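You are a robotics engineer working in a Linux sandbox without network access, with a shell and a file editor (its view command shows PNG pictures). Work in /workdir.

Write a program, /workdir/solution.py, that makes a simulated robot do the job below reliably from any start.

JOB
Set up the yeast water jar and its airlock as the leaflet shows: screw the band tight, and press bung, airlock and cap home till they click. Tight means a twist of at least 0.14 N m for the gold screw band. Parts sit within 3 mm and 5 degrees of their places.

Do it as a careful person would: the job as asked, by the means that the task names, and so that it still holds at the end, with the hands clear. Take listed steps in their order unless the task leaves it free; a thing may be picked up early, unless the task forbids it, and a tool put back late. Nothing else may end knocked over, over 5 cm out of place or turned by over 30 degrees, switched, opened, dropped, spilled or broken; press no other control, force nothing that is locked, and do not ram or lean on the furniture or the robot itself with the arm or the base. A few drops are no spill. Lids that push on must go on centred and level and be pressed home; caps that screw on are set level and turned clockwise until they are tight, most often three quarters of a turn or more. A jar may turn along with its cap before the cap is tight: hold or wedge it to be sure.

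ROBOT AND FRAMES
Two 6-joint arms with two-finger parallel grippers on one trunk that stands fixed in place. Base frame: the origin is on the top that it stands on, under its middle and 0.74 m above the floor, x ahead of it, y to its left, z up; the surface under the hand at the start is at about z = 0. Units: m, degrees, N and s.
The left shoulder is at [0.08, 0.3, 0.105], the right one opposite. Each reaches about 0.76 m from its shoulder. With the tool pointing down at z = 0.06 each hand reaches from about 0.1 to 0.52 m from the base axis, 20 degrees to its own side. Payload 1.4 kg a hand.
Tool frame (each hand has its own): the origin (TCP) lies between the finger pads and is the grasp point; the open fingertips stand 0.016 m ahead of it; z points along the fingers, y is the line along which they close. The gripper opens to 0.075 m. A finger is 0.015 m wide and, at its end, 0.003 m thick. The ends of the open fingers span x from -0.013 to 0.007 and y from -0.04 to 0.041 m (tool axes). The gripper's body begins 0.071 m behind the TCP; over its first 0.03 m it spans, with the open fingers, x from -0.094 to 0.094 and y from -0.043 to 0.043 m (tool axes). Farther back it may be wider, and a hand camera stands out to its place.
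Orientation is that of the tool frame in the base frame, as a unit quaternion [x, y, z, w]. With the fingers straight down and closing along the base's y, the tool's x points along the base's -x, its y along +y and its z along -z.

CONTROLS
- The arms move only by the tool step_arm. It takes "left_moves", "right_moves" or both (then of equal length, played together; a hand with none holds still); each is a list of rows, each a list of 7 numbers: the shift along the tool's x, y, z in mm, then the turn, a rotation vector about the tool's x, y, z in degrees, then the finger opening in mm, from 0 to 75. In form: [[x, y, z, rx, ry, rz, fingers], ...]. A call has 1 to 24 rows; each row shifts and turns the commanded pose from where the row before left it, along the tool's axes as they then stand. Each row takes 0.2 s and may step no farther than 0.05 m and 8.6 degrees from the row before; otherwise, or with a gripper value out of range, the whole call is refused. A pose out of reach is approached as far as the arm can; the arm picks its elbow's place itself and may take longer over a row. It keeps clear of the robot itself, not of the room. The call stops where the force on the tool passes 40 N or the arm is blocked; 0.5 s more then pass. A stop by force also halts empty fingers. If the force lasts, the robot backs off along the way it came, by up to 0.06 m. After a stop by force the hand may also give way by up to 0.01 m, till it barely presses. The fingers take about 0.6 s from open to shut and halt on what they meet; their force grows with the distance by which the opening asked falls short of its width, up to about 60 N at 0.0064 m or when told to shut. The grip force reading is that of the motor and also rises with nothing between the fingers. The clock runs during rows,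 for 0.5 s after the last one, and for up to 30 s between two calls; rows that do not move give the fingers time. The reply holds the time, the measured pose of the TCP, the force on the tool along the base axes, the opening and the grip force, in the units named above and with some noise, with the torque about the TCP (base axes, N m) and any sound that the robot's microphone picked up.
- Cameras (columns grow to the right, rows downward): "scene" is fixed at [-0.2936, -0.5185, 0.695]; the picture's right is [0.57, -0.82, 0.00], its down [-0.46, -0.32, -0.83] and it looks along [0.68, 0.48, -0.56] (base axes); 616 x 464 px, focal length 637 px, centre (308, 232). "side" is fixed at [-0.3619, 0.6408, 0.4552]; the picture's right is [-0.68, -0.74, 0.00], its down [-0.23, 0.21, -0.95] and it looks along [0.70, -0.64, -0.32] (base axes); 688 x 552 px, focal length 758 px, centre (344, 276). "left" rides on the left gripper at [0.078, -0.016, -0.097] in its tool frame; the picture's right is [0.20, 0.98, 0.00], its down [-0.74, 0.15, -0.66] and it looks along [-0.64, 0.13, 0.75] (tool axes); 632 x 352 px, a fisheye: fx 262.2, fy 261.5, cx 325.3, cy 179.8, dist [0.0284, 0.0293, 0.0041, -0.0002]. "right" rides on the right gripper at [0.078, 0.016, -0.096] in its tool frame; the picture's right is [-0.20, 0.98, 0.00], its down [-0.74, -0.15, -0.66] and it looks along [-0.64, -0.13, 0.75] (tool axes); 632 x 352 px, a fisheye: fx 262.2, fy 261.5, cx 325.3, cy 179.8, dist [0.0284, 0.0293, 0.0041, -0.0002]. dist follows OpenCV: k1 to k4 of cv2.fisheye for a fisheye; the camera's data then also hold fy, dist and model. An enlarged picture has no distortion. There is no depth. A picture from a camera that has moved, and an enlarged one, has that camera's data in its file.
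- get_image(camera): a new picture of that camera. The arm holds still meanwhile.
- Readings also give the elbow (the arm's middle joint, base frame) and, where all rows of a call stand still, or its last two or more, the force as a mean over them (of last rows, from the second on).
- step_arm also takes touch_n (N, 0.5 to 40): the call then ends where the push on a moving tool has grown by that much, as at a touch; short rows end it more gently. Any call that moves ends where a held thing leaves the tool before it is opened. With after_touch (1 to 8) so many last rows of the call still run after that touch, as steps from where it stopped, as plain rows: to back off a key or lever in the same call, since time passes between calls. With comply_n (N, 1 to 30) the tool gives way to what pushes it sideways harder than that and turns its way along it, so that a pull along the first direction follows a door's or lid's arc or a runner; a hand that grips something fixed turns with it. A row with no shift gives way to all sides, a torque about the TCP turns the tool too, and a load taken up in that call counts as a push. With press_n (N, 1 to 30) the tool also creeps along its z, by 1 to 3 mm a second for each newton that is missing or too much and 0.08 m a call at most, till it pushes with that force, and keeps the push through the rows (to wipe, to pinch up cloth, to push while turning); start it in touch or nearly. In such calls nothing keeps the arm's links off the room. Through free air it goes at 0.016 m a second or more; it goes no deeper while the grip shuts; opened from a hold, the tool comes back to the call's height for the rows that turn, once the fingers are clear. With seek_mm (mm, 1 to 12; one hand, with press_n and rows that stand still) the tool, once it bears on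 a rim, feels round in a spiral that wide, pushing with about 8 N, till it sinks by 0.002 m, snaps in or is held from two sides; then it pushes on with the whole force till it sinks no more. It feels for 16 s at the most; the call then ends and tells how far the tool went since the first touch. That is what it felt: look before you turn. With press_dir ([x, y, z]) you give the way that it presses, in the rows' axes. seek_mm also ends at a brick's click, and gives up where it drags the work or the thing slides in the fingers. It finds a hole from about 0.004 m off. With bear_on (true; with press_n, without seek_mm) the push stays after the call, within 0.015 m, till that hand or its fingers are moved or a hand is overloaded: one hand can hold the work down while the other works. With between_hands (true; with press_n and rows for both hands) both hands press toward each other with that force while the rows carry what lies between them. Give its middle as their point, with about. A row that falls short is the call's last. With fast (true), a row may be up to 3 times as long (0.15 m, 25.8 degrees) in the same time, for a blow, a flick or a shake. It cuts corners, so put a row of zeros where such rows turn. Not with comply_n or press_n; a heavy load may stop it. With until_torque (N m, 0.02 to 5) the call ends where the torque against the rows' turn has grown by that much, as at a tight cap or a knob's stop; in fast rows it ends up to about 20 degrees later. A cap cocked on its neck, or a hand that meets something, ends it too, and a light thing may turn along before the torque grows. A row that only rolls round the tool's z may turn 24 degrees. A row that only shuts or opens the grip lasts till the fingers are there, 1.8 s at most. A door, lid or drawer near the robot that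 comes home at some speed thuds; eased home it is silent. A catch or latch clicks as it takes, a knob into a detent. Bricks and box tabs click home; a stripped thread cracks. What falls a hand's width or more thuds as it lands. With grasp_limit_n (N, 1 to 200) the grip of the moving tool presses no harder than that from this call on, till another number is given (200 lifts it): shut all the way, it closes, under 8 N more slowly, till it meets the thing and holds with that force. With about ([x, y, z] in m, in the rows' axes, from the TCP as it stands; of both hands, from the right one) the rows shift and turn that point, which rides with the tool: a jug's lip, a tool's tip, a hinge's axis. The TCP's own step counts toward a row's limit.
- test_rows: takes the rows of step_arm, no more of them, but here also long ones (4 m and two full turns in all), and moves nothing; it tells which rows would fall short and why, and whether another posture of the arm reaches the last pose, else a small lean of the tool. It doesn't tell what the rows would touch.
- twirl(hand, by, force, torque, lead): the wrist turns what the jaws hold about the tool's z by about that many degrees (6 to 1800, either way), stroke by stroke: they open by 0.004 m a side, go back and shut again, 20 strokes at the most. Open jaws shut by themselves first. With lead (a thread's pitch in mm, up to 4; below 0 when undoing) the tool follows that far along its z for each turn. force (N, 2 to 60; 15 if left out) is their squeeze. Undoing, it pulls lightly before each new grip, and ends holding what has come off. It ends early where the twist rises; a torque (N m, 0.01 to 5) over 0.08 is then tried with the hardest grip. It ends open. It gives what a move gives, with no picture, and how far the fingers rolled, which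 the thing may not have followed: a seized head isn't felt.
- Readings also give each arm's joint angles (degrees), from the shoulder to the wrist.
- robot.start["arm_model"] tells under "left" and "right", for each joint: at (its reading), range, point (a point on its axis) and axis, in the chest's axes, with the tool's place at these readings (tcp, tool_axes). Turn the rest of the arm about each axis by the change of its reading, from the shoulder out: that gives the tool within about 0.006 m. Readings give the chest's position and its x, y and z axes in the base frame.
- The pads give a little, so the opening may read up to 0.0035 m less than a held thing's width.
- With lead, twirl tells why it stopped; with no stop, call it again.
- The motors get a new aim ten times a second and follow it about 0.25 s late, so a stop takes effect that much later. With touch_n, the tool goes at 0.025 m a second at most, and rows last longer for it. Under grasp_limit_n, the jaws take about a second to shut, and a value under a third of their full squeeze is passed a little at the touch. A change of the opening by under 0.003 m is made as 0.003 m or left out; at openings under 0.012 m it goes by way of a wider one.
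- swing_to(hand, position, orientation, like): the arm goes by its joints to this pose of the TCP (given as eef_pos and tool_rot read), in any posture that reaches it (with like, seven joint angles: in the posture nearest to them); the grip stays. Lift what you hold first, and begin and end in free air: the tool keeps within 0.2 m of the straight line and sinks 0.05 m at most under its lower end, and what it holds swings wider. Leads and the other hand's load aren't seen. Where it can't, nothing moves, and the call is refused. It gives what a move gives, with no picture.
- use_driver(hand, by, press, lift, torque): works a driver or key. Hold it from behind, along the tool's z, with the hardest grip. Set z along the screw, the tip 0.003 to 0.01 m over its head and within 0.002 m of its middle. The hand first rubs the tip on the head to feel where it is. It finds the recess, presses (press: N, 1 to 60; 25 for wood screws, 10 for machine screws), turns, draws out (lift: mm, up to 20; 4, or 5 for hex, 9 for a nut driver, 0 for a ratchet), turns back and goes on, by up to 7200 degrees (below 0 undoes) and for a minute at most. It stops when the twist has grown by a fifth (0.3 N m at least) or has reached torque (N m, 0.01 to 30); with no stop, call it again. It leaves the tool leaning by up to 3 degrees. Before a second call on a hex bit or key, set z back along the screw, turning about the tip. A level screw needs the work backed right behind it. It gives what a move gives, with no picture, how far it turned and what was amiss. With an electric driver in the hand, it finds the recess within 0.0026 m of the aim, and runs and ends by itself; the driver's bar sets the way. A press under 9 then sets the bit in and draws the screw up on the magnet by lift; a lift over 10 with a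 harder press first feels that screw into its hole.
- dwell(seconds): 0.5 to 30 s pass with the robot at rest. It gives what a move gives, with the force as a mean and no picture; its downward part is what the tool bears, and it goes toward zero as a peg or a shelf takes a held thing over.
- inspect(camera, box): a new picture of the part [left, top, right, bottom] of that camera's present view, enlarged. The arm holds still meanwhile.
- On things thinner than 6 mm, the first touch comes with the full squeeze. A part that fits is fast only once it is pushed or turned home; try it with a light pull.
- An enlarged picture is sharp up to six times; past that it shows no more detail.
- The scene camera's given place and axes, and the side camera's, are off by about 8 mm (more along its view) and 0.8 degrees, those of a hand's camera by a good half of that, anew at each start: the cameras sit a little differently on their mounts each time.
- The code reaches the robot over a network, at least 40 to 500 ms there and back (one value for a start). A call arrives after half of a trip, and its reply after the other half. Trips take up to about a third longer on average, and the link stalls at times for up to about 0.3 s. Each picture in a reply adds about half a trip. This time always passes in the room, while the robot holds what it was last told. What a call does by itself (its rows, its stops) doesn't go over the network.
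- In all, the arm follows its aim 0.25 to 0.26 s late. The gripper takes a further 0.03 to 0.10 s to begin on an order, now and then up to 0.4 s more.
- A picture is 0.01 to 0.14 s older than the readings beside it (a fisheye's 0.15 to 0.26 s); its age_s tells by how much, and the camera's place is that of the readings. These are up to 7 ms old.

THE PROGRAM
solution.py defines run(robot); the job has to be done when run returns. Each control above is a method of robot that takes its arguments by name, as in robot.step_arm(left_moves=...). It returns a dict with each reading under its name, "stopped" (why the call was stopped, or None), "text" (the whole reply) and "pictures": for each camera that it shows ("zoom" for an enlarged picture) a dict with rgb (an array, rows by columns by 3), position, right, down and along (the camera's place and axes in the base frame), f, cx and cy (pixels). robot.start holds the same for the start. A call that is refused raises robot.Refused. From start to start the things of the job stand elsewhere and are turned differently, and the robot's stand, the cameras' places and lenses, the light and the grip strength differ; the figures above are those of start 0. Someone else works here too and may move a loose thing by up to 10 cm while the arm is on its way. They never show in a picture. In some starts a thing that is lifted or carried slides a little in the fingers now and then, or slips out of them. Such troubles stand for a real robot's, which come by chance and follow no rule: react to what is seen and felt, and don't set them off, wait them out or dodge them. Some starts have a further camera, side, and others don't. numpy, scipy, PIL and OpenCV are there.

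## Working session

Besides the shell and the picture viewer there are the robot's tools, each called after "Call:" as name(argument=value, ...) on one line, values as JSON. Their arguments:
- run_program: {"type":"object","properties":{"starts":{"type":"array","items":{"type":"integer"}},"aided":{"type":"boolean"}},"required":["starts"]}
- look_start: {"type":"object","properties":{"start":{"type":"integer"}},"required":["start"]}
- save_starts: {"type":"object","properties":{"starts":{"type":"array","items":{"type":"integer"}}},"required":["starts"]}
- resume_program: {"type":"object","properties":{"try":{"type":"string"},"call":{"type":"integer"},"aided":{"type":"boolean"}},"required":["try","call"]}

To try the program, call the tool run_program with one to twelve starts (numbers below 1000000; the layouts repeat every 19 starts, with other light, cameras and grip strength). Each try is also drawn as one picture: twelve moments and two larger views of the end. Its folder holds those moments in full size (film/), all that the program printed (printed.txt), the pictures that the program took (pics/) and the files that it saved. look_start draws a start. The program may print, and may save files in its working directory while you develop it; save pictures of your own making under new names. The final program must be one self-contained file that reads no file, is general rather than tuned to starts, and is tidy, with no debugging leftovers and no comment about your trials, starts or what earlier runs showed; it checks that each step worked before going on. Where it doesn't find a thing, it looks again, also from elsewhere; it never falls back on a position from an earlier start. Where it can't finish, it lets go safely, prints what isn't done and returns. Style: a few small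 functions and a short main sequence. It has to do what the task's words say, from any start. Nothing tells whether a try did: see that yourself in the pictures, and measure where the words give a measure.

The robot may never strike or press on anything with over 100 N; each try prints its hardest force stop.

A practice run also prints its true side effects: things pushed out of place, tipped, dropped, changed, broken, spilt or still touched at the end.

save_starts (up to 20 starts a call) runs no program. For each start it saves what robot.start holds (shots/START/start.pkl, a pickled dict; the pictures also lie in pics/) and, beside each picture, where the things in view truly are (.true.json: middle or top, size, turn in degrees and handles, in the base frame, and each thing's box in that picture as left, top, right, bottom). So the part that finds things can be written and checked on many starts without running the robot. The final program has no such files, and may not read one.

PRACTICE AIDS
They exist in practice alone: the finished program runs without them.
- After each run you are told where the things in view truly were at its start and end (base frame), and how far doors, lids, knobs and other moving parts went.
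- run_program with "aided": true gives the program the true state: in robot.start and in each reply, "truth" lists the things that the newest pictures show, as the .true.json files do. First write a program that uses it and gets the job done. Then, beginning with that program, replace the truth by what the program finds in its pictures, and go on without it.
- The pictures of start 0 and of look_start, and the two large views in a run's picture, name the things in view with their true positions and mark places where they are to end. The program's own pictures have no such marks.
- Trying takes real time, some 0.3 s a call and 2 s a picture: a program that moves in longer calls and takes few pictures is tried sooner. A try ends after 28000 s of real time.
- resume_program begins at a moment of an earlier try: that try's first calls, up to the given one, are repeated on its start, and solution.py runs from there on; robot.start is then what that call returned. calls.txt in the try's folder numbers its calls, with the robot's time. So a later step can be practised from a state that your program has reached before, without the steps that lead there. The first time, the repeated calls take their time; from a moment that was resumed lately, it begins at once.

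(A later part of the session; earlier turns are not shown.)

View /tmp/o.png

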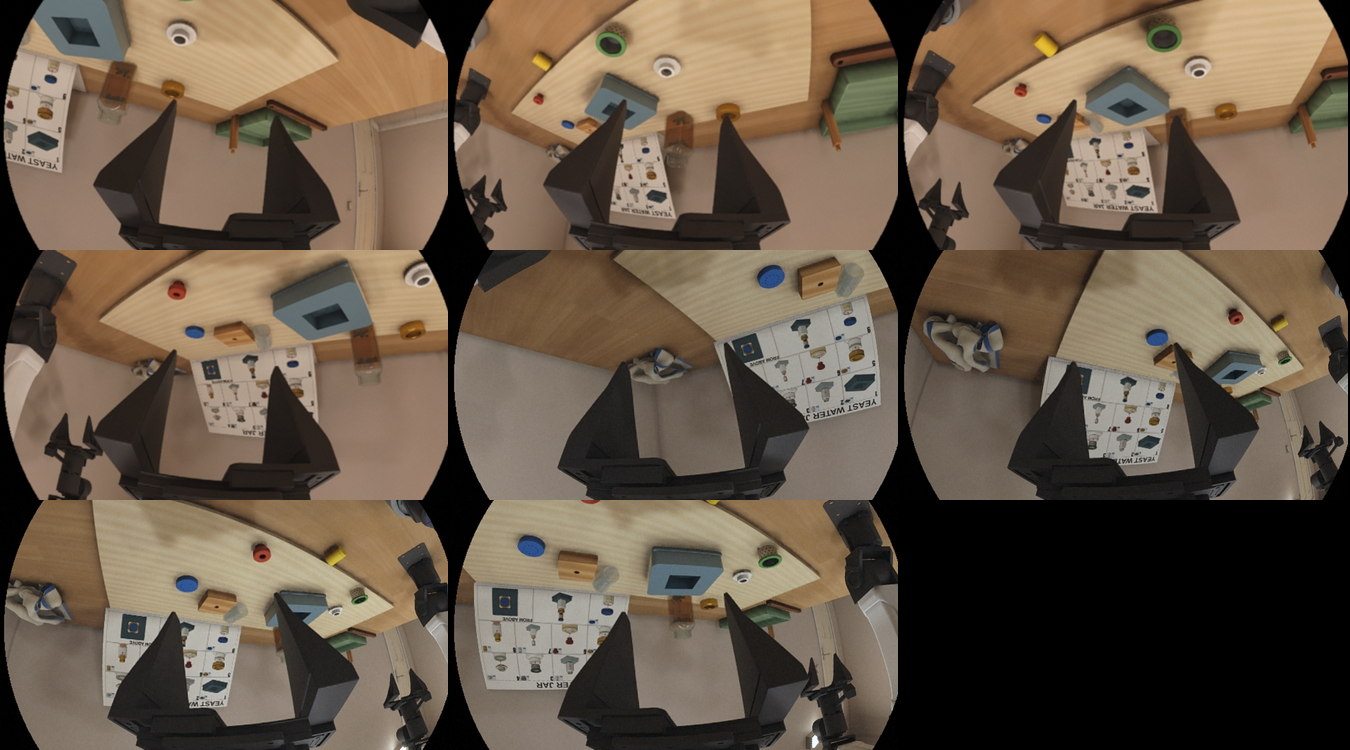

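```bash
cd /workdir; ls; wc -l src/*; cat build.sh; cat solution.py; cat src/a_geom.py src/b_arm.py
```

```text
build.sh
cp
dev
pics
runs
shots
solution.py
src
start0
tab.py
   81 src/a_geom.py
  230 src/b_arm.py
  223 src/c_see.py
  185 src/d_cell.py
  216 src/e_find.py
  174 src/f_pick.py
  173 src/g_place.py
 1282 total
#!/bin/bash
cd /workdir/src; cat [a-z]_*.py > /workdir/dev/main.py
import sys;sys.path.insert(0,'/workdir/dev')
from main import *
from rec import *
import main,time,tr,os
LOG=open('log.txt','w')
def note(*a): print(*[np.round(x, 2) if isinstance(x, (float, np.ndarray)) else x for x in a],file=LOG,flush=True)
main.note=note
import rec;rec.print=note
def run(robot):
    robot=Counting(robot);t=time.process_time()
    if robot.start['time_s']>1: cell,k=restore(robot)
    else: cell=Cell(robot)
    try:
        if not cell.surveyed:
            rise(cell);survey(cell);dump(robot,cell)
        for step in make_steps(cell)[len(cell.stack)-1:]:
            checkpoint(cell,step.part.name)
            arm=pick(cell,step);put_on(cell,arm,step);cell.stack.append(step.part)
        for arm in cell.arms: cell.park(arm)
    except Trouble as e: print('TROUBLE',len(cell.stack),e)
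    finally: dump_sent();print('cpu',round(time.process_time()-t))
"""Sets up the yeast water jar and its airlock.

The hand cameras find the parts by colour and measure them by fitting outlines. The stand serves
as a gauge for the arms' reading errors. One arm carries a part while the other watches from the
side. Lengths are in metres and angles in radians, except in the tables of shapes (mm).
"""
from contextlib import suppress

import cv2
import numpy as np
from scipy.optimize import least_squares
from scipy.spatial.transform import Rotation

MM, DEG = 0.001, np.pi / 180
BOARD_TOP = 12 * MM
UP = np.array([0.0, 0.0, 1.0])
inv, norm = np.linalg.inv, np.linalg.norm
random = np.random.default_rng(0)


class Trouble(Exception):
    """A step did not work out."""


# ---------------------------------------------------------------- poses

def pose(R=np.eye(3), p=(0, 0, 0)):
    T = np.zeros(np.broadcast_shapes(np.shape(R)[:-2], np.shape(p)[:-1]) + (4, 4))
    T[..., :3, :3], T[..., :3, 3], T[..., 3, 3] = R, p, 1
    return T


def turn(axis, angle):
    R, i, j = np.zeros(np.shape(angle) + (3, 3)), (axis + 1) % 3, (axis + 2) % 3
    R[..., axis, axis], R[..., i, i], R[..., j, j] = 1, np.cos(angle), np.cos(angle)
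    R[..., j, i], R[..., i, j] = np.sin(angle), -np.sin(angle)
    return R


def aimed(heading, tilt):
    """Tool axes that point down, tilted toward the heading, with the jaws closing level."""
    return turn(2, heading) @ turn(1, np.pi - np.asarray(tilt))


def apply(T, points):
    return points @ T[..., :3, :3].swapaxes(-1, -2) + (T[:3, 3] if T.ndim == 2 else T[..., None, :3, 3])


def shifted(T, shift):
    return pose(T[..., :3, :3], T[..., :3, 3] + shift)


def twist(x):
    return pose(Rotation.from_rotvec(x[3:]).as_matrix(), x[:3])


def untwist(T):
    return np.concatenate([T[..., :3, 3], Rotation.from_matrix(T[..., :3, :3]).as_rotvec()], -1)


def unit(v):
    return v / np.maximum(norm(v, axis=-1, keepdims=True), 1e-12)


def heading(v):
    return np.arctan2(v[..., 1], v[..., 0])


def wrap(angle, period=2 * np.pi):
    return (angle + period / 2) % period - period / 2


def grid(*axes):
    return np.stack(np.meshgrid(*axes, indexing='ij'), -1).reshape(-1, len(axes))


def spread(mm, degrees):
    """Standard deviations of a pose: three shifts and three turns."""
    return np.r_[np.ones(3) * mm * MM, np.ones(3) * degrees * DEG]


# ---------------------------------------------------------------- the arm

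LINKS = np.array([[0, 0, 0], [20, 0, 0], [0, 0, 264], [-60, 0, 245], [0, 0, 74], [0, 0, 0], [44, 0, 166.3]]) * MM
AXES = [2, 1, 1, 1, 0, 2]
LIMITS = np.array([[-140, -88, 2, -88, -88, -118], [140, 118, 175, 88, 88, 118]]) * DEG
STIFFNESS = np.array([80, 80, 80, 10, 10, 10])
FRICTION = np.array([0.5, 1.0, 1.0, 1.0, 0.8, 0.75]) * DEG     # how far a moving joint trails its aim
KICK = np.array([0.9, 1.8, 1.5, 1.5, 1.3, 1.2]) * DEG          # the one-row pulse that just frees it
BACKLASH = np.array([0.15, 0.05, 0.03, 0.03, 0.08, 0.08]) * DEG
SAG = np.array([0, 0.05, 0.1, 0.2, 0.7, 0.6]) * DEG            # unread bend per N m
MASSES = [(1, 1.2, [0, 0, 0.13]), (2, 1.0, [-0.03, 0, 0.12]), (3, 0.75, [0, 0, 0.054]), (5, 0.7, [0.014, 0, 0.076])]
# What calibration finds: the base's pose, the joints' zeros, their sag and the camera's mount.
ERROR_SPREAD = np.r_[spread(6, 1), np.full(6, 2 * DEG), 0.6 * SAG + 1e-6, spread(4, 0.5)]


def chain(q, base):
    """The frames of the six joints and of the tool."""
    frames = [base]
    for i in range(6):
        frames.append(frames[-1] @ pose(turn(AXES[i], q[..., i]), LINKS[i]))
    return frames[1:] + [frames[-1] @ pose(p=LINKS[6])]


def solve_joints(T, base):
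    T = inv(base) @ T
    wrist = T[..., :3, 3] - T[..., :3, :3] @ LINKS[6]
    R = turn(2, -heading(wrist)) @ T[..., :3, :3]
    pitch = wrap(np.arctan2(R[..., 0, 2], R[..., 2, 2]) - 2.4) + 2.4
    r = norm(wrist[..., :2], axis=-1) - LINKS[1, 0] - LINKS[4, 2] * np.sin(pitch)
    z = wrist[..., 2] - LINKS[4, 2] * np.cos(pitch)
    upper, fore = norm(LINKS[2]), norm(LINKS[3])
    bend = np.arccos(np.clip((r * r + z * z - upper ** 2 - fore ** 2) / (2 * upper * fore), -1, 1))
    shoulder = np.arctan2(r, z) - np.arctan2(fore * np.sin(bend), upper + fore * np.cos(bend))
    elbow = np.where(bend > 0.2, bend - np.arctan2(LINKS[3, 0], LINKS[3, 2]), -1)
    return np.stack([heading(wrist), shoulder, elbow, pitch - shoulder - elbow,
                     -np.arcsin(R[..., 1, 2].clip(-1, 1)), np.arctan2(R[..., 1, 0], R[..., 1, 1])], -1)


def room(q):
    """How far the joints are from their limits."""
    return np.minimum(q - LIMITS[0], LIMITS[1] - q).min(-1)


def jacobian(frames, point):
    axes = np.stack([F[..., :3, a] for F, a in zip(frames, AXES)], -2)
    arms = np.stack([point - F[..., :3, 3] for F in frames[:6]], -2)
    return np.concatenate([np.cross(axes, arms), axes], -1).swapaxes(-1, -2)


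def weight_torques(q, base):
    frames = chain(q, base)
    return sum(-9.81 * kg * (np.arange(6) <= link) * jacobian(frames, (frames[link] @ [*at, 1])[..., :3])[..., 2, :]
               for link, kg, at in MASSES)


class Arm:
    """One arm. Joint angles are as the motors read them; poses are where the tool truly is."""

    def __init__(self, robot, side):
        self.robot, self.side, self.sign = robot, side, 1 if side == 'left' else -1
        self.mirror = np.where([1, 0, 0, 0, 1, 1], -self.sign, 1)
        self.base = pose(p=[0.06, 0.3 * self.sign, 0.105])
        self.errors, self.slack, self.q = np.zeros(24), np.zeros(6), None
        self.kick, self.trail = np.array([KICK, KICK]), np.array([FRICTION, FRICTION])
        self.held, self.grip, self.opening, self.snapped, self.wood = None, None, 75 * MM, False, None
        self.read(robot.start)
        self.aim = self.q.copy()
        self.lens = robot.start['pictures'][side]
        self.mount = inv(chain(self.q, self.base)[6]) @ camera_pose(self.lens)

    def read(self, reply):
        """Takes the readings; the joint angles are refined with the finer reading of the TCP."""
        get = lambda name: np.array(reply[f'{self.side}_{name}'], float)
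        q = (np.delete(get('joint angles'), 2) - [0, 0, 0, 0, 90, 0]) * DEG * self.mirror
        frames = chain(q, self.base)
        J = jacobian(frames, frames[6][:3, 3])[:3]
        self.moved_to(q + J.T @ np.linalg.solve(J @ J.T + 0.02 * np.eye(3), get('eef_pos') - frames[6][:3, 3]))
        self.gap, self.force, self.torque, self.reply = float(get('finger_gap')), get('contact_force'), get('wrist_torque'), reply
        self.snapped |= any(line.startswith('heard') and ('snap' in line or 'click' in line) for line in reply['text'].splitlines())

    def moved_to(self, q):
        if self.q is not None:
            self.slack = np.clip(self.slack + q - self.q, -BACKLASH, BACKLASH)
        self.q = q

    def bend(self, q, errors):
        return errors[6:12] + (SAG + errors[12:18]) * weight_torques(q, self.base)

    def frames(self, q=None, errors=None, slack=None):
        q, errors = self.q if q is None else q, self.errors if errors is None else errors
        slack = self.slack if slack is None else slack
        return chain(q - slack + self.bend(q, errors), self.base @ twist(errors[:6]))

    def tool(self, q=None):
        return self.frames(q)[6]

    def eye(self, errors=None):
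        """The camera's pose in the tool frame."""
        return self.mount @ twist((self.errors if errors is None else errors)[18:])

    def joints(self, T):
        q = solve_joints(T, self.base @ twist(self.errors[:6]))
        return q + self.slack - self.bend(q - self.errors[6:12], self.errors)

    def yielding(self, q, force, point):
        """How far past q to aim, so that the tool exerts this force at the point (tool frame)."""
        frames = self.frames(q)
        return np.asarray(force) @ jacobian(frames, (frames[6] @ [*point, 1])[..., :3])[..., :3, :] / STIFFNESS

    def overreach(self, q, aim):
        return norm((self.tool(aim) - self.tool(q))[..., :3, 3], axis=-1)

    def rows(self, start, aims):
        tools = chain(np.vstack([start, aims]), self.base)[6]
        return untwist(inv(tools[:-1]) @ tools[1:]) / spread(1, 1)

    def send(self, aims, **options):
        """Plays joint aims, one a row. Returns why it stopped, if it did."""
        for i in range(0, len(aims), 24):
            part = np.array(aims[i:i + 24])
            rows = np.c_[self.rows(self.aim, part), np.full(len(part), self.opening / MM)]
            reply = self.robot.step_arm(**{f'{self.side}_moves': rows.tolist()}, **options)
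            self.read(reply)
            self.aim = part[-1]
            stop = reply['stopped'] or ('out of reach' if 'out of reach' in reply['text'] else None)
            if stop:
                self.aim = self.q.copy()
                return stop

    def glide(self, start, aim, pace=1.0):
        """Aims from the one to the other, easing in and out."""
        size = np.abs(self.rows(start, np.linspace(start, aim, 21)[1:]))
        count = 20 * max(norm(size[:, :3], axis=1).max() / 45, norm(size[:, 3:], axis=1).max() / 8) / pace
        steps = np.ones(int(np.ceil(count)) + 1 if count > 1 else 1)
        steps[[0, -1]] = 0.5
        return list(start + (aim - start) * (np.cumsum(steps) / steps.sum())[:, None])

    def load(self, q):
        return self.yielding(q, UP * self.held.weight, apply(self.grip, self.held.middle)) if self.held else 0 * q

    def play(self, aims, **options):
        """Like send, from wherever the aim is; a stop means trouble."""
        stop = self.send(self.glide(self.aim, aims[0])[:-1] + list(aims), **options)
        if stop:
            raise Trouble(f'the {self.side} arm stopped: {stop}')

    def lead(self, change):
        """How far to aim ahead of joints that are to move by this much."""
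        return np.where(change > 0, self.trail[1], self.trail[0]) * np.clip(change / (0.5 * DEG), -1, 1)

    def go(self, q, pace=1.0):
        """Goes to q, aiming past it by what friction and load will take, and learns how much that is."""
        way, ahead = np.sign(q - self.q) * (np.abs(q - self.q) > 1.5 * DEG), self.lead(q - self.q)
        start = self.q + self.load(self.q) + ahead
        self.play([start] + self.glide(start, q + self.load(q) + ahead, pace))
        which = (way > 0).astype(int), np.arange(6)
        self.trail[which] = np.clip(self.trail[which] + 0.2 * np.clip(way * (q - self.q), -DEG, DEG), 0, 3 * FRICTION)

    def relax(self):
        self.play([self.q + self.load(self.q)])

    def nudge(self, step):
        """Moves the joints by small steps with one short pulse each, and learns the pulses' size."""
        way = np.sign(step) * (np.abs(step) > 0.04 * DEG)
        which, before, rest = ((way > 0).astype(int), np.arange(6)), self.q, self.q + step + self.load(self.q)
        self.play([rest, rest + way * self.kick[which], rest])
        short = np.abs(way) * (np.abs(step) - way * (self.q - before))
        stuck = np.abs(way) * (way * (self.q - before) < 0.03 * DEG)
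        self.kick[which] = np.clip(self.kick[which] + np.clip(0.6 * short, -0.4 * DEG, 0.3 * DEG) + 0.2 * DEG * stuck, 0, 2 * KICK)

    def correction(self, goal, frame):
        """The joint steps that bring a frame on the tool to the goal, sparing the big joints if it can,
        and the shift that each step gives."""
        frames = self.frames()
        now, weight = frames[6] @ frame, np.r_[1, 1, 1, 0.025, 0.025, 0.025]
        error = weight * np.r_[goal[:3, 3] - now[:3, 3], untwist(goal @ inv(now))[3:]]
        for used in ([0, 1, 0, 1, 1, 1], 1):
            J = weight[:, None] * jacobian(frames, now[:3, 3]) * used
            step = np.linalg.solve(J.T @ J + 1e-5 * np.eye(6), J.T @ error)
            if norm(J @ step - error) < 0.45 * MM:
                break
        return step, J

    def settle(self, goal, frame, within, joints=1, tries=10):
        """Nudges these joints until the rest of their way is this short. Returns whether it was so from the start."""
        for count in range(tries):
            step, J = self.correction(goal, frame)
            if norm(J @ (step * joints)) < within:
                break
            self.nudge(step * joints)
        return count == 0

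    def jaws(self, opening, force=200):
        self.opening = min(opening, 75 * MM)
        self.send([self.aim], grasp_limit_n=force)

    def synchronise(self):
        """Tells the motors their aim outright; rows only give steps from it."""
        T = chain(self.aim, self.base)[6]
        like = np.insert(self.aim * self.mirror / DEG + [0, 0, 0, 0, 90, 0], 2, 0)
        self.read(self.robot.swing_to(hand=self.side, position=T[:3, 3].tolist(), like=like.tolist(),
                                      orientation=Rotation.from_matrix(T[:3, :3]).as_quat().tolist()))

    def look(self, point=None, size=None):
        """A picture from the hand camera; with a point, enlarged to a field of that size around it."""
        self.relax()
        if point is None:
            picture = self.robot.get_image(camera=self.side)['pictures'][self.side]
        else:
            whole = View(self.lens, self.tool() @ self.eye())
            half = max(53, whole.f[0] * size / norm(point - whole.pose[:3, 3]) / 2)
            middle = np.clip(whole.project(point), 30, whole.size - 30)
            box = np.r_[np.maximum(middle - half, 0), np.minimum(middle + half, whole.size)]
            picture = self.robot.inspect(camera=self.side, box=box.astype(int).tolist())['pictures']['zoom']
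        self.moved_to(solve_joints(camera_pose(picture) @ inv(self.mount), self.base))
        return View(picture, self.tool() @ self.eye(), self)


def hand_distance(points, gap):
    """Roughly how far points in the tool frame lie outside the gripper."""
    x, y, z = points[..., 0] / MM, np.abs(points[..., 1]) / MM, points[..., 2] / MM
    half = gap / 2 / MM
    outer = half + np.maximum(3 + 0.15 * (16 - z), 6 - 0.32 * z)
    slope = np.minimum(0.77 * (-4 - x) - 0.63 * (16 - z), z + 40 + 0.3 * np.minimum(-50 - x, 50))
    pieces = [(x - 7, slope, -94 - x, z - 16, -62 - z, half - y, y - outer),
              (x - 7, -94 - x, z + 58, -88 - z, y - 45),
              (np.hypot(x + 44, y) - 30, z + 80, -200 - z)]
    return MM * np.min([np.max(np.broadcast_arrays(*piece), 0) for piece in pieces], 0)
```

```bash
cd /workdir; cat src/c_see.py src/d_cell.py
```

```text
# ---------------------------------------------------------------- outlines in pictures

def camera_pose(picture):
    axes = np.array([picture['right'], picture['down'], picture['along']]).T
    return pose(Rotation.from_matrix(axes).as_matrix(), picture['position'])


class View:
    """A picture with its camera's pose, and the hand that took it."""

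    def __init__(self, picture, T, arm=None):
        self.rgb, self.pose, self.arm = picture['rgb'], T, arm
        self.f = np.array([picture['f'], picture.get('fy', picture['f'])])
        self.centre, self.size = np.array([picture['cx'], picture['cy']]), np.array(self.rgb.shape[1::-1])
        self.fisheye = [*picture['dist'][::-1], 1] if picture.get('model') == 'fisheye' else None
        if arm:
            self.q, self.slack, self.gap = arm.q.copy(), arm.slack.copy(), arm.gap
            self.smooth, self.blurred = cv2.GaussianBlur(self.rgb.astype(np.float32) / 255, (0, 0), 0.8), {}

    def project(self, points):
        local = (points - self.pose[:3, 3]) @ self.pose[:3, :3]
        if self.fisheye is None:
            return self.centre + self.f * local[..., :2] / np.maximum(local[..., 2:], 1e-3)
        angle = np.arctan2(norm(local[..., :2], axis=-1, keepdims=True), local[..., 2:])
        return self.centre + self.f * unit(local[..., :2]) * angle * np.polyval(self.fisheye, angle ** 2)

    def covers(self, pixels):
        inside = ((pixels > 4) & (pixels < self.size - 4)).all(-1)
        return inside if self.fisheye is None else inside & (norm(pixels - self.centre, axis=-1) < 300)

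    def sample(self, image, pixels):
        flat = (pixels - 0.5).astype(np.float32).reshape(-1, 1, 2)
        parts = [cv2.remap(image, flat[i:i + 30000], None, cv2.INTER_LINEAR, borderMode=cv2.BORDER_REPLICATE)
                 for i in range(0, len(flat), 30000)]
        return np.concatenate(parts).reshape(pixels.shape[:-1] + image.shape[2:])


class Thing:
    """A thing shaped by a closed profile of (radius, height, core) in mm: a square core, grown by the radius."""

    def __init__(self, name, profile, clear=False, faint=(), long=1.0, weight=0.0):
        self.name, self.clear, self.faint, self.weight = name, clear, faint, weight
        self.profile = np.array([(*corner, 0)[:3] for corner in profile], float) * MM
        self.stretch = np.array([1, long])
        self.rounding, _, self.core = self.profile[(self.profile[:, 0] + self.profile[:, 2]).argmax()]
        self.radius, self.height = self.rounding + self.core, self.profile[:, 1].max()
        self.middle = UP * self.height / 2
        self.least = 0.27 if clear else 0.38        # the share of its outline that must lie on edges
        self.pose, self.squash = None, np.ones(3)

    def centre(self):
        return apply(self.pose, self.middle)

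    def radial(self, points, core):
        d = np.abs(points[..., :2]) - np.asarray(core)[..., None] * self.stretch
        return norm(np.maximum(d, 0), axis=-1) + np.minimum(d.max(-1), 0)

    def distance(self, points):
        """Roughly how far points lie outside the thing's hull."""
        local = apply(inv(self.pose), points)
        return np.maximum(self.radial(local, self.core) - self.rounding, np.abs(local[..., 2] - self.middle[2]) - self.middle[2])

    def contains(self, points):
        near = self.distance(points) < 0
        local = apply(inv(self.pose), points[near]) / self.squash
        inside = np.zeros(len(local), bool)
        for a, b in zip(self.profile, np.roll(self.profile, -1, 0)):
            if a[1] != b[1]:
                t = (local[:, 2] - a[1]) / (b[1] - a[1])
                inside ^= (t >= 0) & (t < 1) & (self.radial(local, a[2] + t * (b[2] - a[2])) < a[0] + t * (b[0] - a[0]) - 1e-4)
        near[near] = inside
        return near

    def outline(self, eye, step):
        """Points on the thing's edges and contours as seen from the eye, and their directions (own frame)."""
        points, directions, eye = [], [], eye / self.squash
        along = lambda length: (np.arange(int(length / step + 0.3)) + 0.5)[:, None] / max(int(length / step + 0.3), 1)
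        for i, ((r, z, c), (r2, z2, c2)) in enumerate(zip(self.profile, np.roll(self.profile, -1, 0))):
            for quarter in range(4) if r + c > 0 else ():
                R = turn(2, quarter * np.pi / 2)
                corner, other = (np.r_[(R @ v)[:2] * self.stretch, 0] for v in ([1, 1, 0], [1, -1, 0]))
                if i not in self.faint:
                    angle = (quarter + along(r * np.pi / 2)[:, 0]) * np.pi / 2
                    ring, side = turn(2, angle), along(c * norm(corner - other))
                    points += [c * corner + r * ring[:, :, 0] + z * UP, c * (other + side * (corner - other)) + r * R[:, 0] + z * UP]
                    directions += [ring[:, :, 1], 0 * side + R[:, 1]]
                if z != z2 and r2 + c2 > 0:
                    sight = eye - c * corner
                    graze = (r + (r2 - r) * (eye[2] - z) / (z2 - z)) / norm(sight[:2])
                    for out in turn(2, heading(sight) + np.array([-1, 1]) * np.arccos(np.clip(graze, -1, 1)))[:, :, 0]:
                        if abs(graze) < 1 and (out * corner >= 0).all() or r == r2 == 0:
                            a, b, t = c * corner + r * out + z * UP, c2 * corner + r2 * out + z2 * UP, along(abs(z2 - z))
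                            points.append(a + t * (b - a))
                            directions.append(0 * t + unit(b - a))
        return np.vstack(points) * self.squash, np.vstack(directions) * self.squash


def unhidden(eye, points, things=(), hands=()):
    """Which points the eye sees past these things and grippers (pose, gap)."""
    reach = np.r_[np.arange(0.6, 20, 0.8), np.arange(20, 140, 3)][:, None] * MM
    rays = points[:, None] + unit(eye - points)[:, None] * reach
    seen = np.ones(len(points), bool)
    for thing in things:
        if not thing.clear:
            seen &= ~thing.contains(rays).any(1)
    for T, gap in hands:
        rays = points[:, None] + (eye - points)[:, None] * np.r_[np.linspace(0, 0.1, 12), np.linspace(0.12, 0.9, 50)][:, None]
        seen &= hand_distance(apply(inv(T), rays), gap).min(1) > 1 * MM
    return seen


def visible_outline(view, thing, others=(), hands=(), spacing=7):
    eye = view.pose[:3, 3]
    points, directions = thing.outline(apply(inv(thing.pose), eye), spacing * norm(eye - thing.centre()) / view.f[0])
    keep = view.covers(view.project(apply(thing.pose, points)))
    own = (view.pose @ inv(view.arm.eye()), view.gap)
    keep[keep] = unhidden(eye, apply(thing.pose, points[keep]), {thing, *others}, [own, *hands])
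    return points[keep], directions[keep]


def in_picture(view, T, points, directions):
    """The pixels of outline points, and the outline's normals there."""
    pixels = view.project(apply(T, points))
    along = unit(view.project(apply(T, points + 1e-4 * directions)) - pixels)
    return pixels, along[..., ::-1] * [-1, 1]


def contrast(a, b):
    """The step between two colours, with a change of hue counting for more than one of shade."""
    step = (a - b) / ((a + b) / 2 + 0.16)
    shade = step.mean(-1)
    return np.sqrt(shade ** 2 + 4 * ((step - shade[..., None]) ** 2).sum(-1))


def nearest_edges(view, pixels, normals, reach):
    """How far along each normal the picture has an edge, and how clear that is."""
    s = np.arange(-reach - 1, reach + 1.01, 0.5)
    lines = pixels[:, None] + s[:, None] * normals[:, None]
    colours = sum(view.sample(view.smooth, lines + side * normals[:, None, ::-1] * [1, -1]) for side in (-2, 0, 2)) / 3
    strength = contrast(colours[:, 2:], colours[:, :-2])
    before, at, after, s = strength[:, :-2], strength[:, 1:-1], strength[:, 2:], s[2:-2]
    peak = np.where((at >= before) & (at > after) & (at > 0.006), at, 0)
    best = np.arange(len(pixels)), (peak / (peak + 0.03) * np.exp(-1.4 * (s / reach) ** 2)).argmax(1)
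    offset = s[best[1]] + 0.25 * (before - after)[best] / np.minimum((before - 2 * at + after)[best], -1e-9)
    return np.where(peak[best] > 0, offset, 0), (peak[best] / (peak[best] + 0.02)) ** 2


def sensitivity(view, T, world, normals):
    """How the outline's pixels move along their normals with a twist of the frame T."""
    pixels = view.project(world)
    pull = np.stack([((view.project(world + 1e-6 * axis) - pixels) * normals).sum(1) for axis in np.eye(3)], 1) / 1e-6
    return np.c_[pull @ T[:3, :3], np.cross(world - T[:3, 3], pull) @ T[:3, :3]]


def fit(views, things, free, others=(), hands=(), reaches=(10, 7, 5, 3, 2, 2)):
    """Lays the things' outlines on the pictures' edges by moving the things and views in free (item: spread).
    Returns the share of each thing's outline that lies on an edge."""
    items, first = list(free), [item.pose for item in free]
    prior = np.concatenate(list(free.values())) ** -2.0
    for count, reach in enumerate(reaches):
        if count % 3 == 0:
            outlines = [(view, thing, *visible_outline(view, thing, [*things, *others], hands)) for view in views for thing in things]
            outlines = [outline for outline in outlines if len(outline[2])]
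            if not outlines:
                return np.zeros(len(things))
        rows = []
        for view, thing, points, directions in outlines:
            pixels, normals = in_picture(view, thing.pose, points, directions)
            J = [sensitivity(view, item.pose, apply(thing.pose, points), normals) * (1 if item is thing else -1)
                 if item in (thing, view) else np.zeros((len(points), 6)) for item in items]
            rows.append((np.hstack(J), *nearest_edges(view, pixels, normals, reach), np.full(len(points), things.index(thing))))
        J, offset, clarity, owner = map(np.concatenate, zip(*rows))
        moved = np.concatenate([untwist(inv(T) @ item.pose) for T, item in zip(first, items)])
        step = np.zeros(len(prior))
        for scale in reach / np.array([1, 2, 4, 4, 5]):
            weight = clarity / (1 + ((J @ step - offset) / scale) ** 2) ** 2 / scale ** 2
            step = np.linalg.solve(J.T @ (J * weight[:, None]) + np.diag(prior), J.T @ (weight * offset) - prior * moved)
        for item, x in zip(items, step.reshape(-1, 6)):
            item.pose = item.pose @ twist(x)
    hit = (np.abs(J @ step - offset) < 0.8) & (clarity > 0.1)
    return np.array([hit[owner == k].sum() / max((owner == k).sum(), 10) for k in range(len(things))])


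def edge_votes(view, thing, shifts, blur, others, hands):
    """How many points of the thing's outline meet an edge at each shift, and how many were tried."""
    points, directions = visible_outline(view, thing, others, hands, spacing=4 * blur)
    pick = random.permutation(len(points))[:160]
    if not len(pick):
        return np.zeros(len(shifts)), 0
    if blur not in view.blurred:
        view.blurred[blur] = cv2.GaussianBlur(view.smooth, (0, 0), blur)
    pixels, normals = in_picture(view, shifted(thing.pose, shifts), points[pick], directions[pick])
    across, along = (contrast(*(view.sample(view.blurred[blur], pixels + side * blur * n) for side in (-1, 1))) ** 2
                     for n in (normals, normals[..., ::-1] * [1, -1]))
    return (np.maximum((across - along) / (across + along + 0.03 ** 2), 0) ** 2 * view.covers(pixels)).sum(1), len(pick)


def search(views, thing, poses, shifts, blur, others=(), hands=()):
    """Each pose at the shift where the thing's outline meets the most edges, best first."""
    found = []
    for thing.pose in poses:
        votes, count = map(sum, zip(*[edge_votes(view, thing, shifts, blur, others, hands) for view in views]))
        found.append((votes.max() / max(count, 20), shifted(thing.pose, shifts[votes.argmax()])))
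    return [T for _, T in sorted(found, key=lambda entry: -entry[0])]


def locate(views, thing, poses, shifts, blur, freedom, others=(), hands=(), tries=4):
    """Fits the thing from the likeliest poses and keeps the best fit. Returns the share of its outline on edges."""
    fits = []
    for thing.pose in search(views, thing, poses, shifts, blur, others, hands)[:tries]:
        reaches = np.r_[np.geomspace(4 * blur, 3, 7), 2, 2]
        fits.append((fit(views, [thing], {thing: freedom}, others, hands, reaches)[0], thing.pose))
    share, thing.pose = max(fits, key=lambda entry: entry[0])
    return share


def sideways(view, point, reach, step):
    """Shifts of a point across the line of sight."""
    ahead = unit(point - view.pose[:3, 3])
    across = unit(np.cross(ahead, UP))
    return grid(*[np.arange(-reach, reach + 1e-6, step)] * 2) @ [across, np.cross(ahead, across)]


# ---------------------------------------------------------------- the things

def make_things():
    """Shapes stand on z = 0, as in the finished jar. Colours are log(red/green), log(blue/green) against the board."""
    things = [
        Thing('board', [(0, 0), (1, 0, 169), (1, 12, 169), (0, 12)], faint=[1], long=419 / 169),
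        Thing('rest', [(0, 0), (2, 0, 33), (2, 22, 33), (5.5, 22), (5.5, 2), (0, 2)], faint=[1]),
        Thing('stand', [(0, 0), (12.5, 0, 52.5), (12.5, 40, 52.5), (0, 40, 29.73), (0, 12.5, 29.73), (0, 12.5)], faint=[1]),
        Thing('jar', [(0, 2.5), (4.1, 2.5, 21.1), (4.1, 87, 21.1), (0, 87), (0, 0), (7, 0, 20.3), (8.5, 1.5, 20.3), (8.5, 95, 20.3),
                      (23.4, 105), (23.4, 126), (19.5, 126), (19.5, 105), (0, 105)], clear=True, faint=[5], weight=3.5),
        Thing('strainer', [(0, 0), (18, 0), (18.8, 0.8), (18.8, 23.4), (22.5, 23.4), (23.25, 24.2), (23.25, 28.2), (22.45, 29),
                           (17.3, 29), (16.5, 28.2), (16.5, 2), (0, 2)]),
        Thing('disc', [(9, 0), (15, 0), (15.8, 0.8), (15.8, 6.2), (23, 6.2), (23, 8.7), (13.5, 8.7), (13.5, 19.2), (12.7, 20),
                       (9.8, 20), (9, 19.2)]),
        Thing('band', [(24, 0), (27.5, 0), (28.4, 0.9), (28.5, 20), (28.1, 20.5), (18.3, 20.5), (18, 20.1), (18, 18), (24, 18)]),
        Thing('bung', [(5, 0), (8, 0), (8.8, 0.8), (8.8, 12), (13.2, 12), (14, 12.8), (14, 22.2), (13.2, 23), (6.2, 23), (5, 22)]),
        Thing('airlock', [(0, 0), (4.1, 0), (4.9, 0.8), (4.9, 19), (19, 19), (19, 22.6), (19, 75), (17, 75), (17, 22.6), (5, 22.6),
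                          (5, 58.1), (4.1, 59), (0, 59)], clear=True, faint=[8]),
        Thing('float', [(10.5, 0), (11.2, 0), (12, 0.8), (12, 33.6), (10.6, 35), (0, 35), (0, 33), (10.5, 33)]),
        Thing('cap', [(19.5, 0), (22, 0), (22.55, 0.6), (22.55, 11), (21.5, 12), (0, 12), (0, 10), (19.5, 10)])]
    return {thing.name: thing for thing in things}


COLOURS = {'stand': (-0.3, 0.3, -0.09), 'rest': (0.19, -0.23, -0.06), 'band': (0.23, -0.45, -0.18), 'jar': (0.25, -0.16, -0.19),
           'strainer': (-0.4, -0.24, -0.1), 'cap': (-0.58, 0.71, -0.15), 'float': (0.13, -0.9, -0.11), 'bung': (0.69, -0.03, -0.22),
           'airlock': (-0.1, 0.13, -0.05), 'disc': (-0.07, 0.14, 0.01)}


# ---------------------------------------------------------------- keeping clear

def hand_spheres(gap):
    """The gripper as (x, y, z, radius) in the tool frame."""
    finger = [(x, side * (gap / 2 / MM + y), z, 0)
              for z, back, thick in [(16, -4, 3), (8, -11, 4), (0, -17, 6), (-12, -27, 10), (-25, -38, 14), (-40, -55, 19), (-55, -94, 25)]
              for x in np.linspace(back, 7, int((7 - back) / 12) + 2) for y in (0, thick) for side in (-1, 1)]
    palm = [(x, y, -73, 15) for x in np.linspace(-82, -5, 5) for y in np.linspace(-1, 1, 5) * (12 + gap / 2 / MM)]
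    return np.array(finger + palm + [(-44, 0, z, 32) for z in (-105, -135, -165)] + [(35, 0, -102, 20), (75, 0, -100, 30)]) * MM


LINK_SPHERES = [(0, 0, -70, 65), (0, 0, 0, 60), (1, 0, 70, 45), (1, 0, 135, 45), (1, 0, 200, 45), (2, 0, 0, 55),
                (2, -55, 40, 50), (2, -60, 110, 45), (2, -60, 180, 45), (3, 0, 0, 50), (3, -60, 74, 40)]


def arm_spheres(arm, q, gap, ignore=()):
    """Middles and radii of spheres that fill the links, the gripper and what it holds."""
    frames, hand = arm.frames(q), hand_spheres(gap)
    if arm.held and arm.held not in ignore:
        rings = grid(np.arange(8) * np.pi / 4, np.linspace(0, arm.held.height, 4))
        out = turn(2, rings[:, 0])[:, :, 0]
        load = out * arm.held.rounding + np.round(out) * arm.held.core + rings[:, 1:] * UP
        hand = np.vstack([hand, np.c_[apply(arm.grip, load), np.zeros(len(load))]])
    links = [apply(frames[i], np.array([[x, 0, z]]) * MM) for i, x, z, _ in LINK_SPHERES]
    return np.concatenate([*links, apply(frames[6], hand[:, :3])], -2), np.r_[np.array(LINK_SPHERES)[:, 3] * MM, hand[:, 3]]


class Cell:
    """The two arms and what is known about the things."""

    def __init__(self, robot):
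        self.arms = [Arm(robot, 'left'), Arm(robot, 'right')]
        self.things = make_things()
        self.surveyed, self.stack = False, [self.stand]

    def __getattr__(self, name):
        return self.things[name]

    def other(self, arm):
        return self.arms[arm is self.arms[0]]

    def standing(self, *but):
        held = [arm.held for arm in self.arms]
        return [thing for thing in self.things.values() if thing.pose is not None and thing not in (*held, *but)]

    def loose(self):
        return [self.things[name] for name in COLOURS if self.things[name] not in [*self.stack, *[arm.held for arm in self.arms]]]

    def hands(self):
        return [(arm.tool(), arm.gap) for arm in self.arms]

    def clearance(self, arm, q, gap=None, ignore=(), other_q=None):
        """The least distance between the arm at q (one or many) and everything else."""
        points, radii = arm_spheres(arm, q, arm.gap if gap is None else gap, ignore)
        root, points, root_radii, radii = points[..., :5, :], points[..., 7:, :], radii[:5], radii[7:]
        x, y, z = np.moveaxis(points, -1, 0)
        gaps = [z, np.hypot(x + 0.03, y) - 0.08]
        if self.surveyed:
            far, side, _ = np.moveaxis(apply(inv(self.board.pose), points) - [0.175, 0, 0], -1, 0)
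            gaps += [0.89 * (0.5 * z - far), np.maximum(0.44 - np.abs(side), z - 0.14)]      # leaflet, things beside the board
            gaps += [thing.distance(points) for thing in self.standing(*ignore)]
        else:
            gaps += [z - 0.14, 0.89 * (0.5 * z + 0.49 - x)]
        other, other_radii = arm_spheres(self.other(arm), self.other(arm).q if other_q is None else other_q, 75 * MM)
        coarse = (other_radii > 0) | (np.arange(len(other)) % 5 == 0)
        squares = (points ** 2).sum(-1)[..., None] - 2 * points @ other[coarse].T + (other[coarse] ** 2).sum(-1)
        gaps.append((np.sqrt(np.abs(squares)) - other_radii[coarse]).min(-1) - 20 * MM)
        own = (norm(points[..., 4:, None, :] - root[..., None, :, :], axis=-1) - root_radii).min(-1) - radii[4:]
        return np.minimum((np.min(gaps, 0) - radii).min(-1), own.min(-1))

    def passable(self, arm, a, b, margin):
        """Whether the joints can go straight from a to b; close to an end, its own clearance will do."""
        travel = 0.45 * np.abs(b - a)[:4].sum() + 0.15 * np.abs(b - a)[4:].sum()
        t = np.linspace(0, 1, int(travel / 0.02) + 3)
        path = a + t[:, None] * (b - a)
        if arm.held is self.jar and (arm.tool(path) @ arm.grip)[:, 2, 2].min() < np.cos(12 * DEG):
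            return False
        gaps = self.clearance(arm, path)
        return (gaps > np.minimum(margin, np.minimum(gaps[0] + 0.1 * travel * t, gaps[-1] + 0.1 * travel * (1 - t)) - 1e-3)).all()

    def waypoints(self, arm, goal, count):
        """Postures high up and about the way to the goal, nearest first."""
        T = arm.tool(arm.q + random.uniform(-0.1, 1.1, (count, 1)) * (goal - arm.q))
        out = (T[:, :3, 3] - arm.base[:3, 3]) * [1, 1, 0]
        p = T[:, :3, 3] + UP * random.uniform(0, 0.2, (count, 1)) + out * random.uniform(-0.4, 0.1, (count, 1))
        tilt = np.arccos(-T[:, 2, 2]) + random.uniform(-10, 30, count) * DEG
        R = aimed(heading(T[:, :3, 1]) - np.pi / 2, tilt)
        if arm.held is self.jar:
            R = turn(2, heading(T[:, :3, 1]) - heading(arm.tool()[:3, 1])) @ arm.tool()[:3, :3]
        q = arm.joints(pose(R, p))
        if arm.held is not self.jar:
            folded = random.uniform([0, -35, 70, 30, -30, -30], [0, 15, 110, 85, 30, 30], (count // 4, 6)) * DEG
            q[::4] = folded + [1, 0, 0, 0, 0.3, 0.7] * (arm.q + random.uniform(-0.2, 1.2, (count // 4, 1)) * (goal - arm.q))
        q = q[room(q) > 2 * DEG]
        q = q[self.clearance(arm, q) > 25 * MM]
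        return q[np.argsort(effort(q - arm.q) + effort(q - goal))]

    def route(self, arm, goal):
        for margin in (20 * MM, 10 * MM):
            if self.passable(arm, arm.q, goal, margin):
                return [goal]
            first, last = [], []
            vias = self.waypoints(arm, goal, 600)
            for via in [*vias[:30], *random.permutation(vias[30:])[:50]]:
                ends = self.passable(arm, arm.q, via, margin), self.passable(arm, via, goal, margin)
                if all(ends):
                    return [via, goal]
                first, last = first + [via] * int(ends[0]), last + [via] * int(ends[1])
            for a in first[:8]:
                for b in last[:8]:
                    if self.passable(arm, a, b, margin):
                        return [a, b, goal]
        raise Trouble(f'the {arm.side} arm has no free way')

    def travel(self, arm, goal):
        for q in self.route(arm, goal):
            arm.go(q, 0.5 if arm.held is self.jar else 0.8)

    def travel_to_any(self, arm, goals):
        """Goes to the first of these postures that there is a way to."""
        for goal in goals[:10]:
            with suppress(Trouble):
                return self.travel(arm, goal)
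        raise Trouble(f'the {arm.side} camera cannot get a view')

    def park(self, arm):
        if effort(arm.q - parked(arm)) > 0.2:
            self.travel(arm, parked(arm))

    def viewpoints(self, arm, point, distances, elevations, count=20000):
        """Postures whose camera has the point ahead of the fingers, and the camera's places."""
        pick = lambda low, high: random.uniform(low, high, count)
        R = aimed(heading(point - arm.base[:3, 3]) + pick(-80, 80) * DEG, pick(-15, 70) * DEG) @ turn(2, pick(-40, 40) * DEG)
        sight = unit(np.c_[pick(-0.45, 0.45), pick(-0.45, -0.2), np.ones(count)]) * pick(*distances)[:, None]
        T = pose(R, point - (R @ apply(arm.eye(), sight)[..., None])[..., 0])
        q, eyes = arm.joints(T), (T @ arm.eye())[:, :3, 3]
        elevation = np.arcsin(unit(eyes - point)[:, 2]) / DEG
        keep = (room(q) > 4 * DEG) & (elevation > elevations[0]) & (elevation < elevations[1])
        q, eyes = q[keep][:400], eyes[keep][:400]
        keep = self.clearance(arm, q) > 25 * MM if len(q) else []
        return q[keep], eyes[keep]


def effort(change):
    return norm(change * [2, 2, 2, 1, 1, 0.5], axis=-1)


def parked(arm):
    return posture(arm, 0.25, 0.25, 45, 45, 25)


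def posture(arm, reach, height, bearing, head, tilt):
    """Joints for a TCP at this reach and height; bearing and heading (degrees) count toward the arm's own side."""
    p = arm.base[:3, 3] * [1, 1, 0] + turn(2, arm.sign * bearing * DEG) @ [reach, 0, height]
    return arm.joints(pose(aimed(arm.sign * head * DEG, tilt * DEG), p))
```

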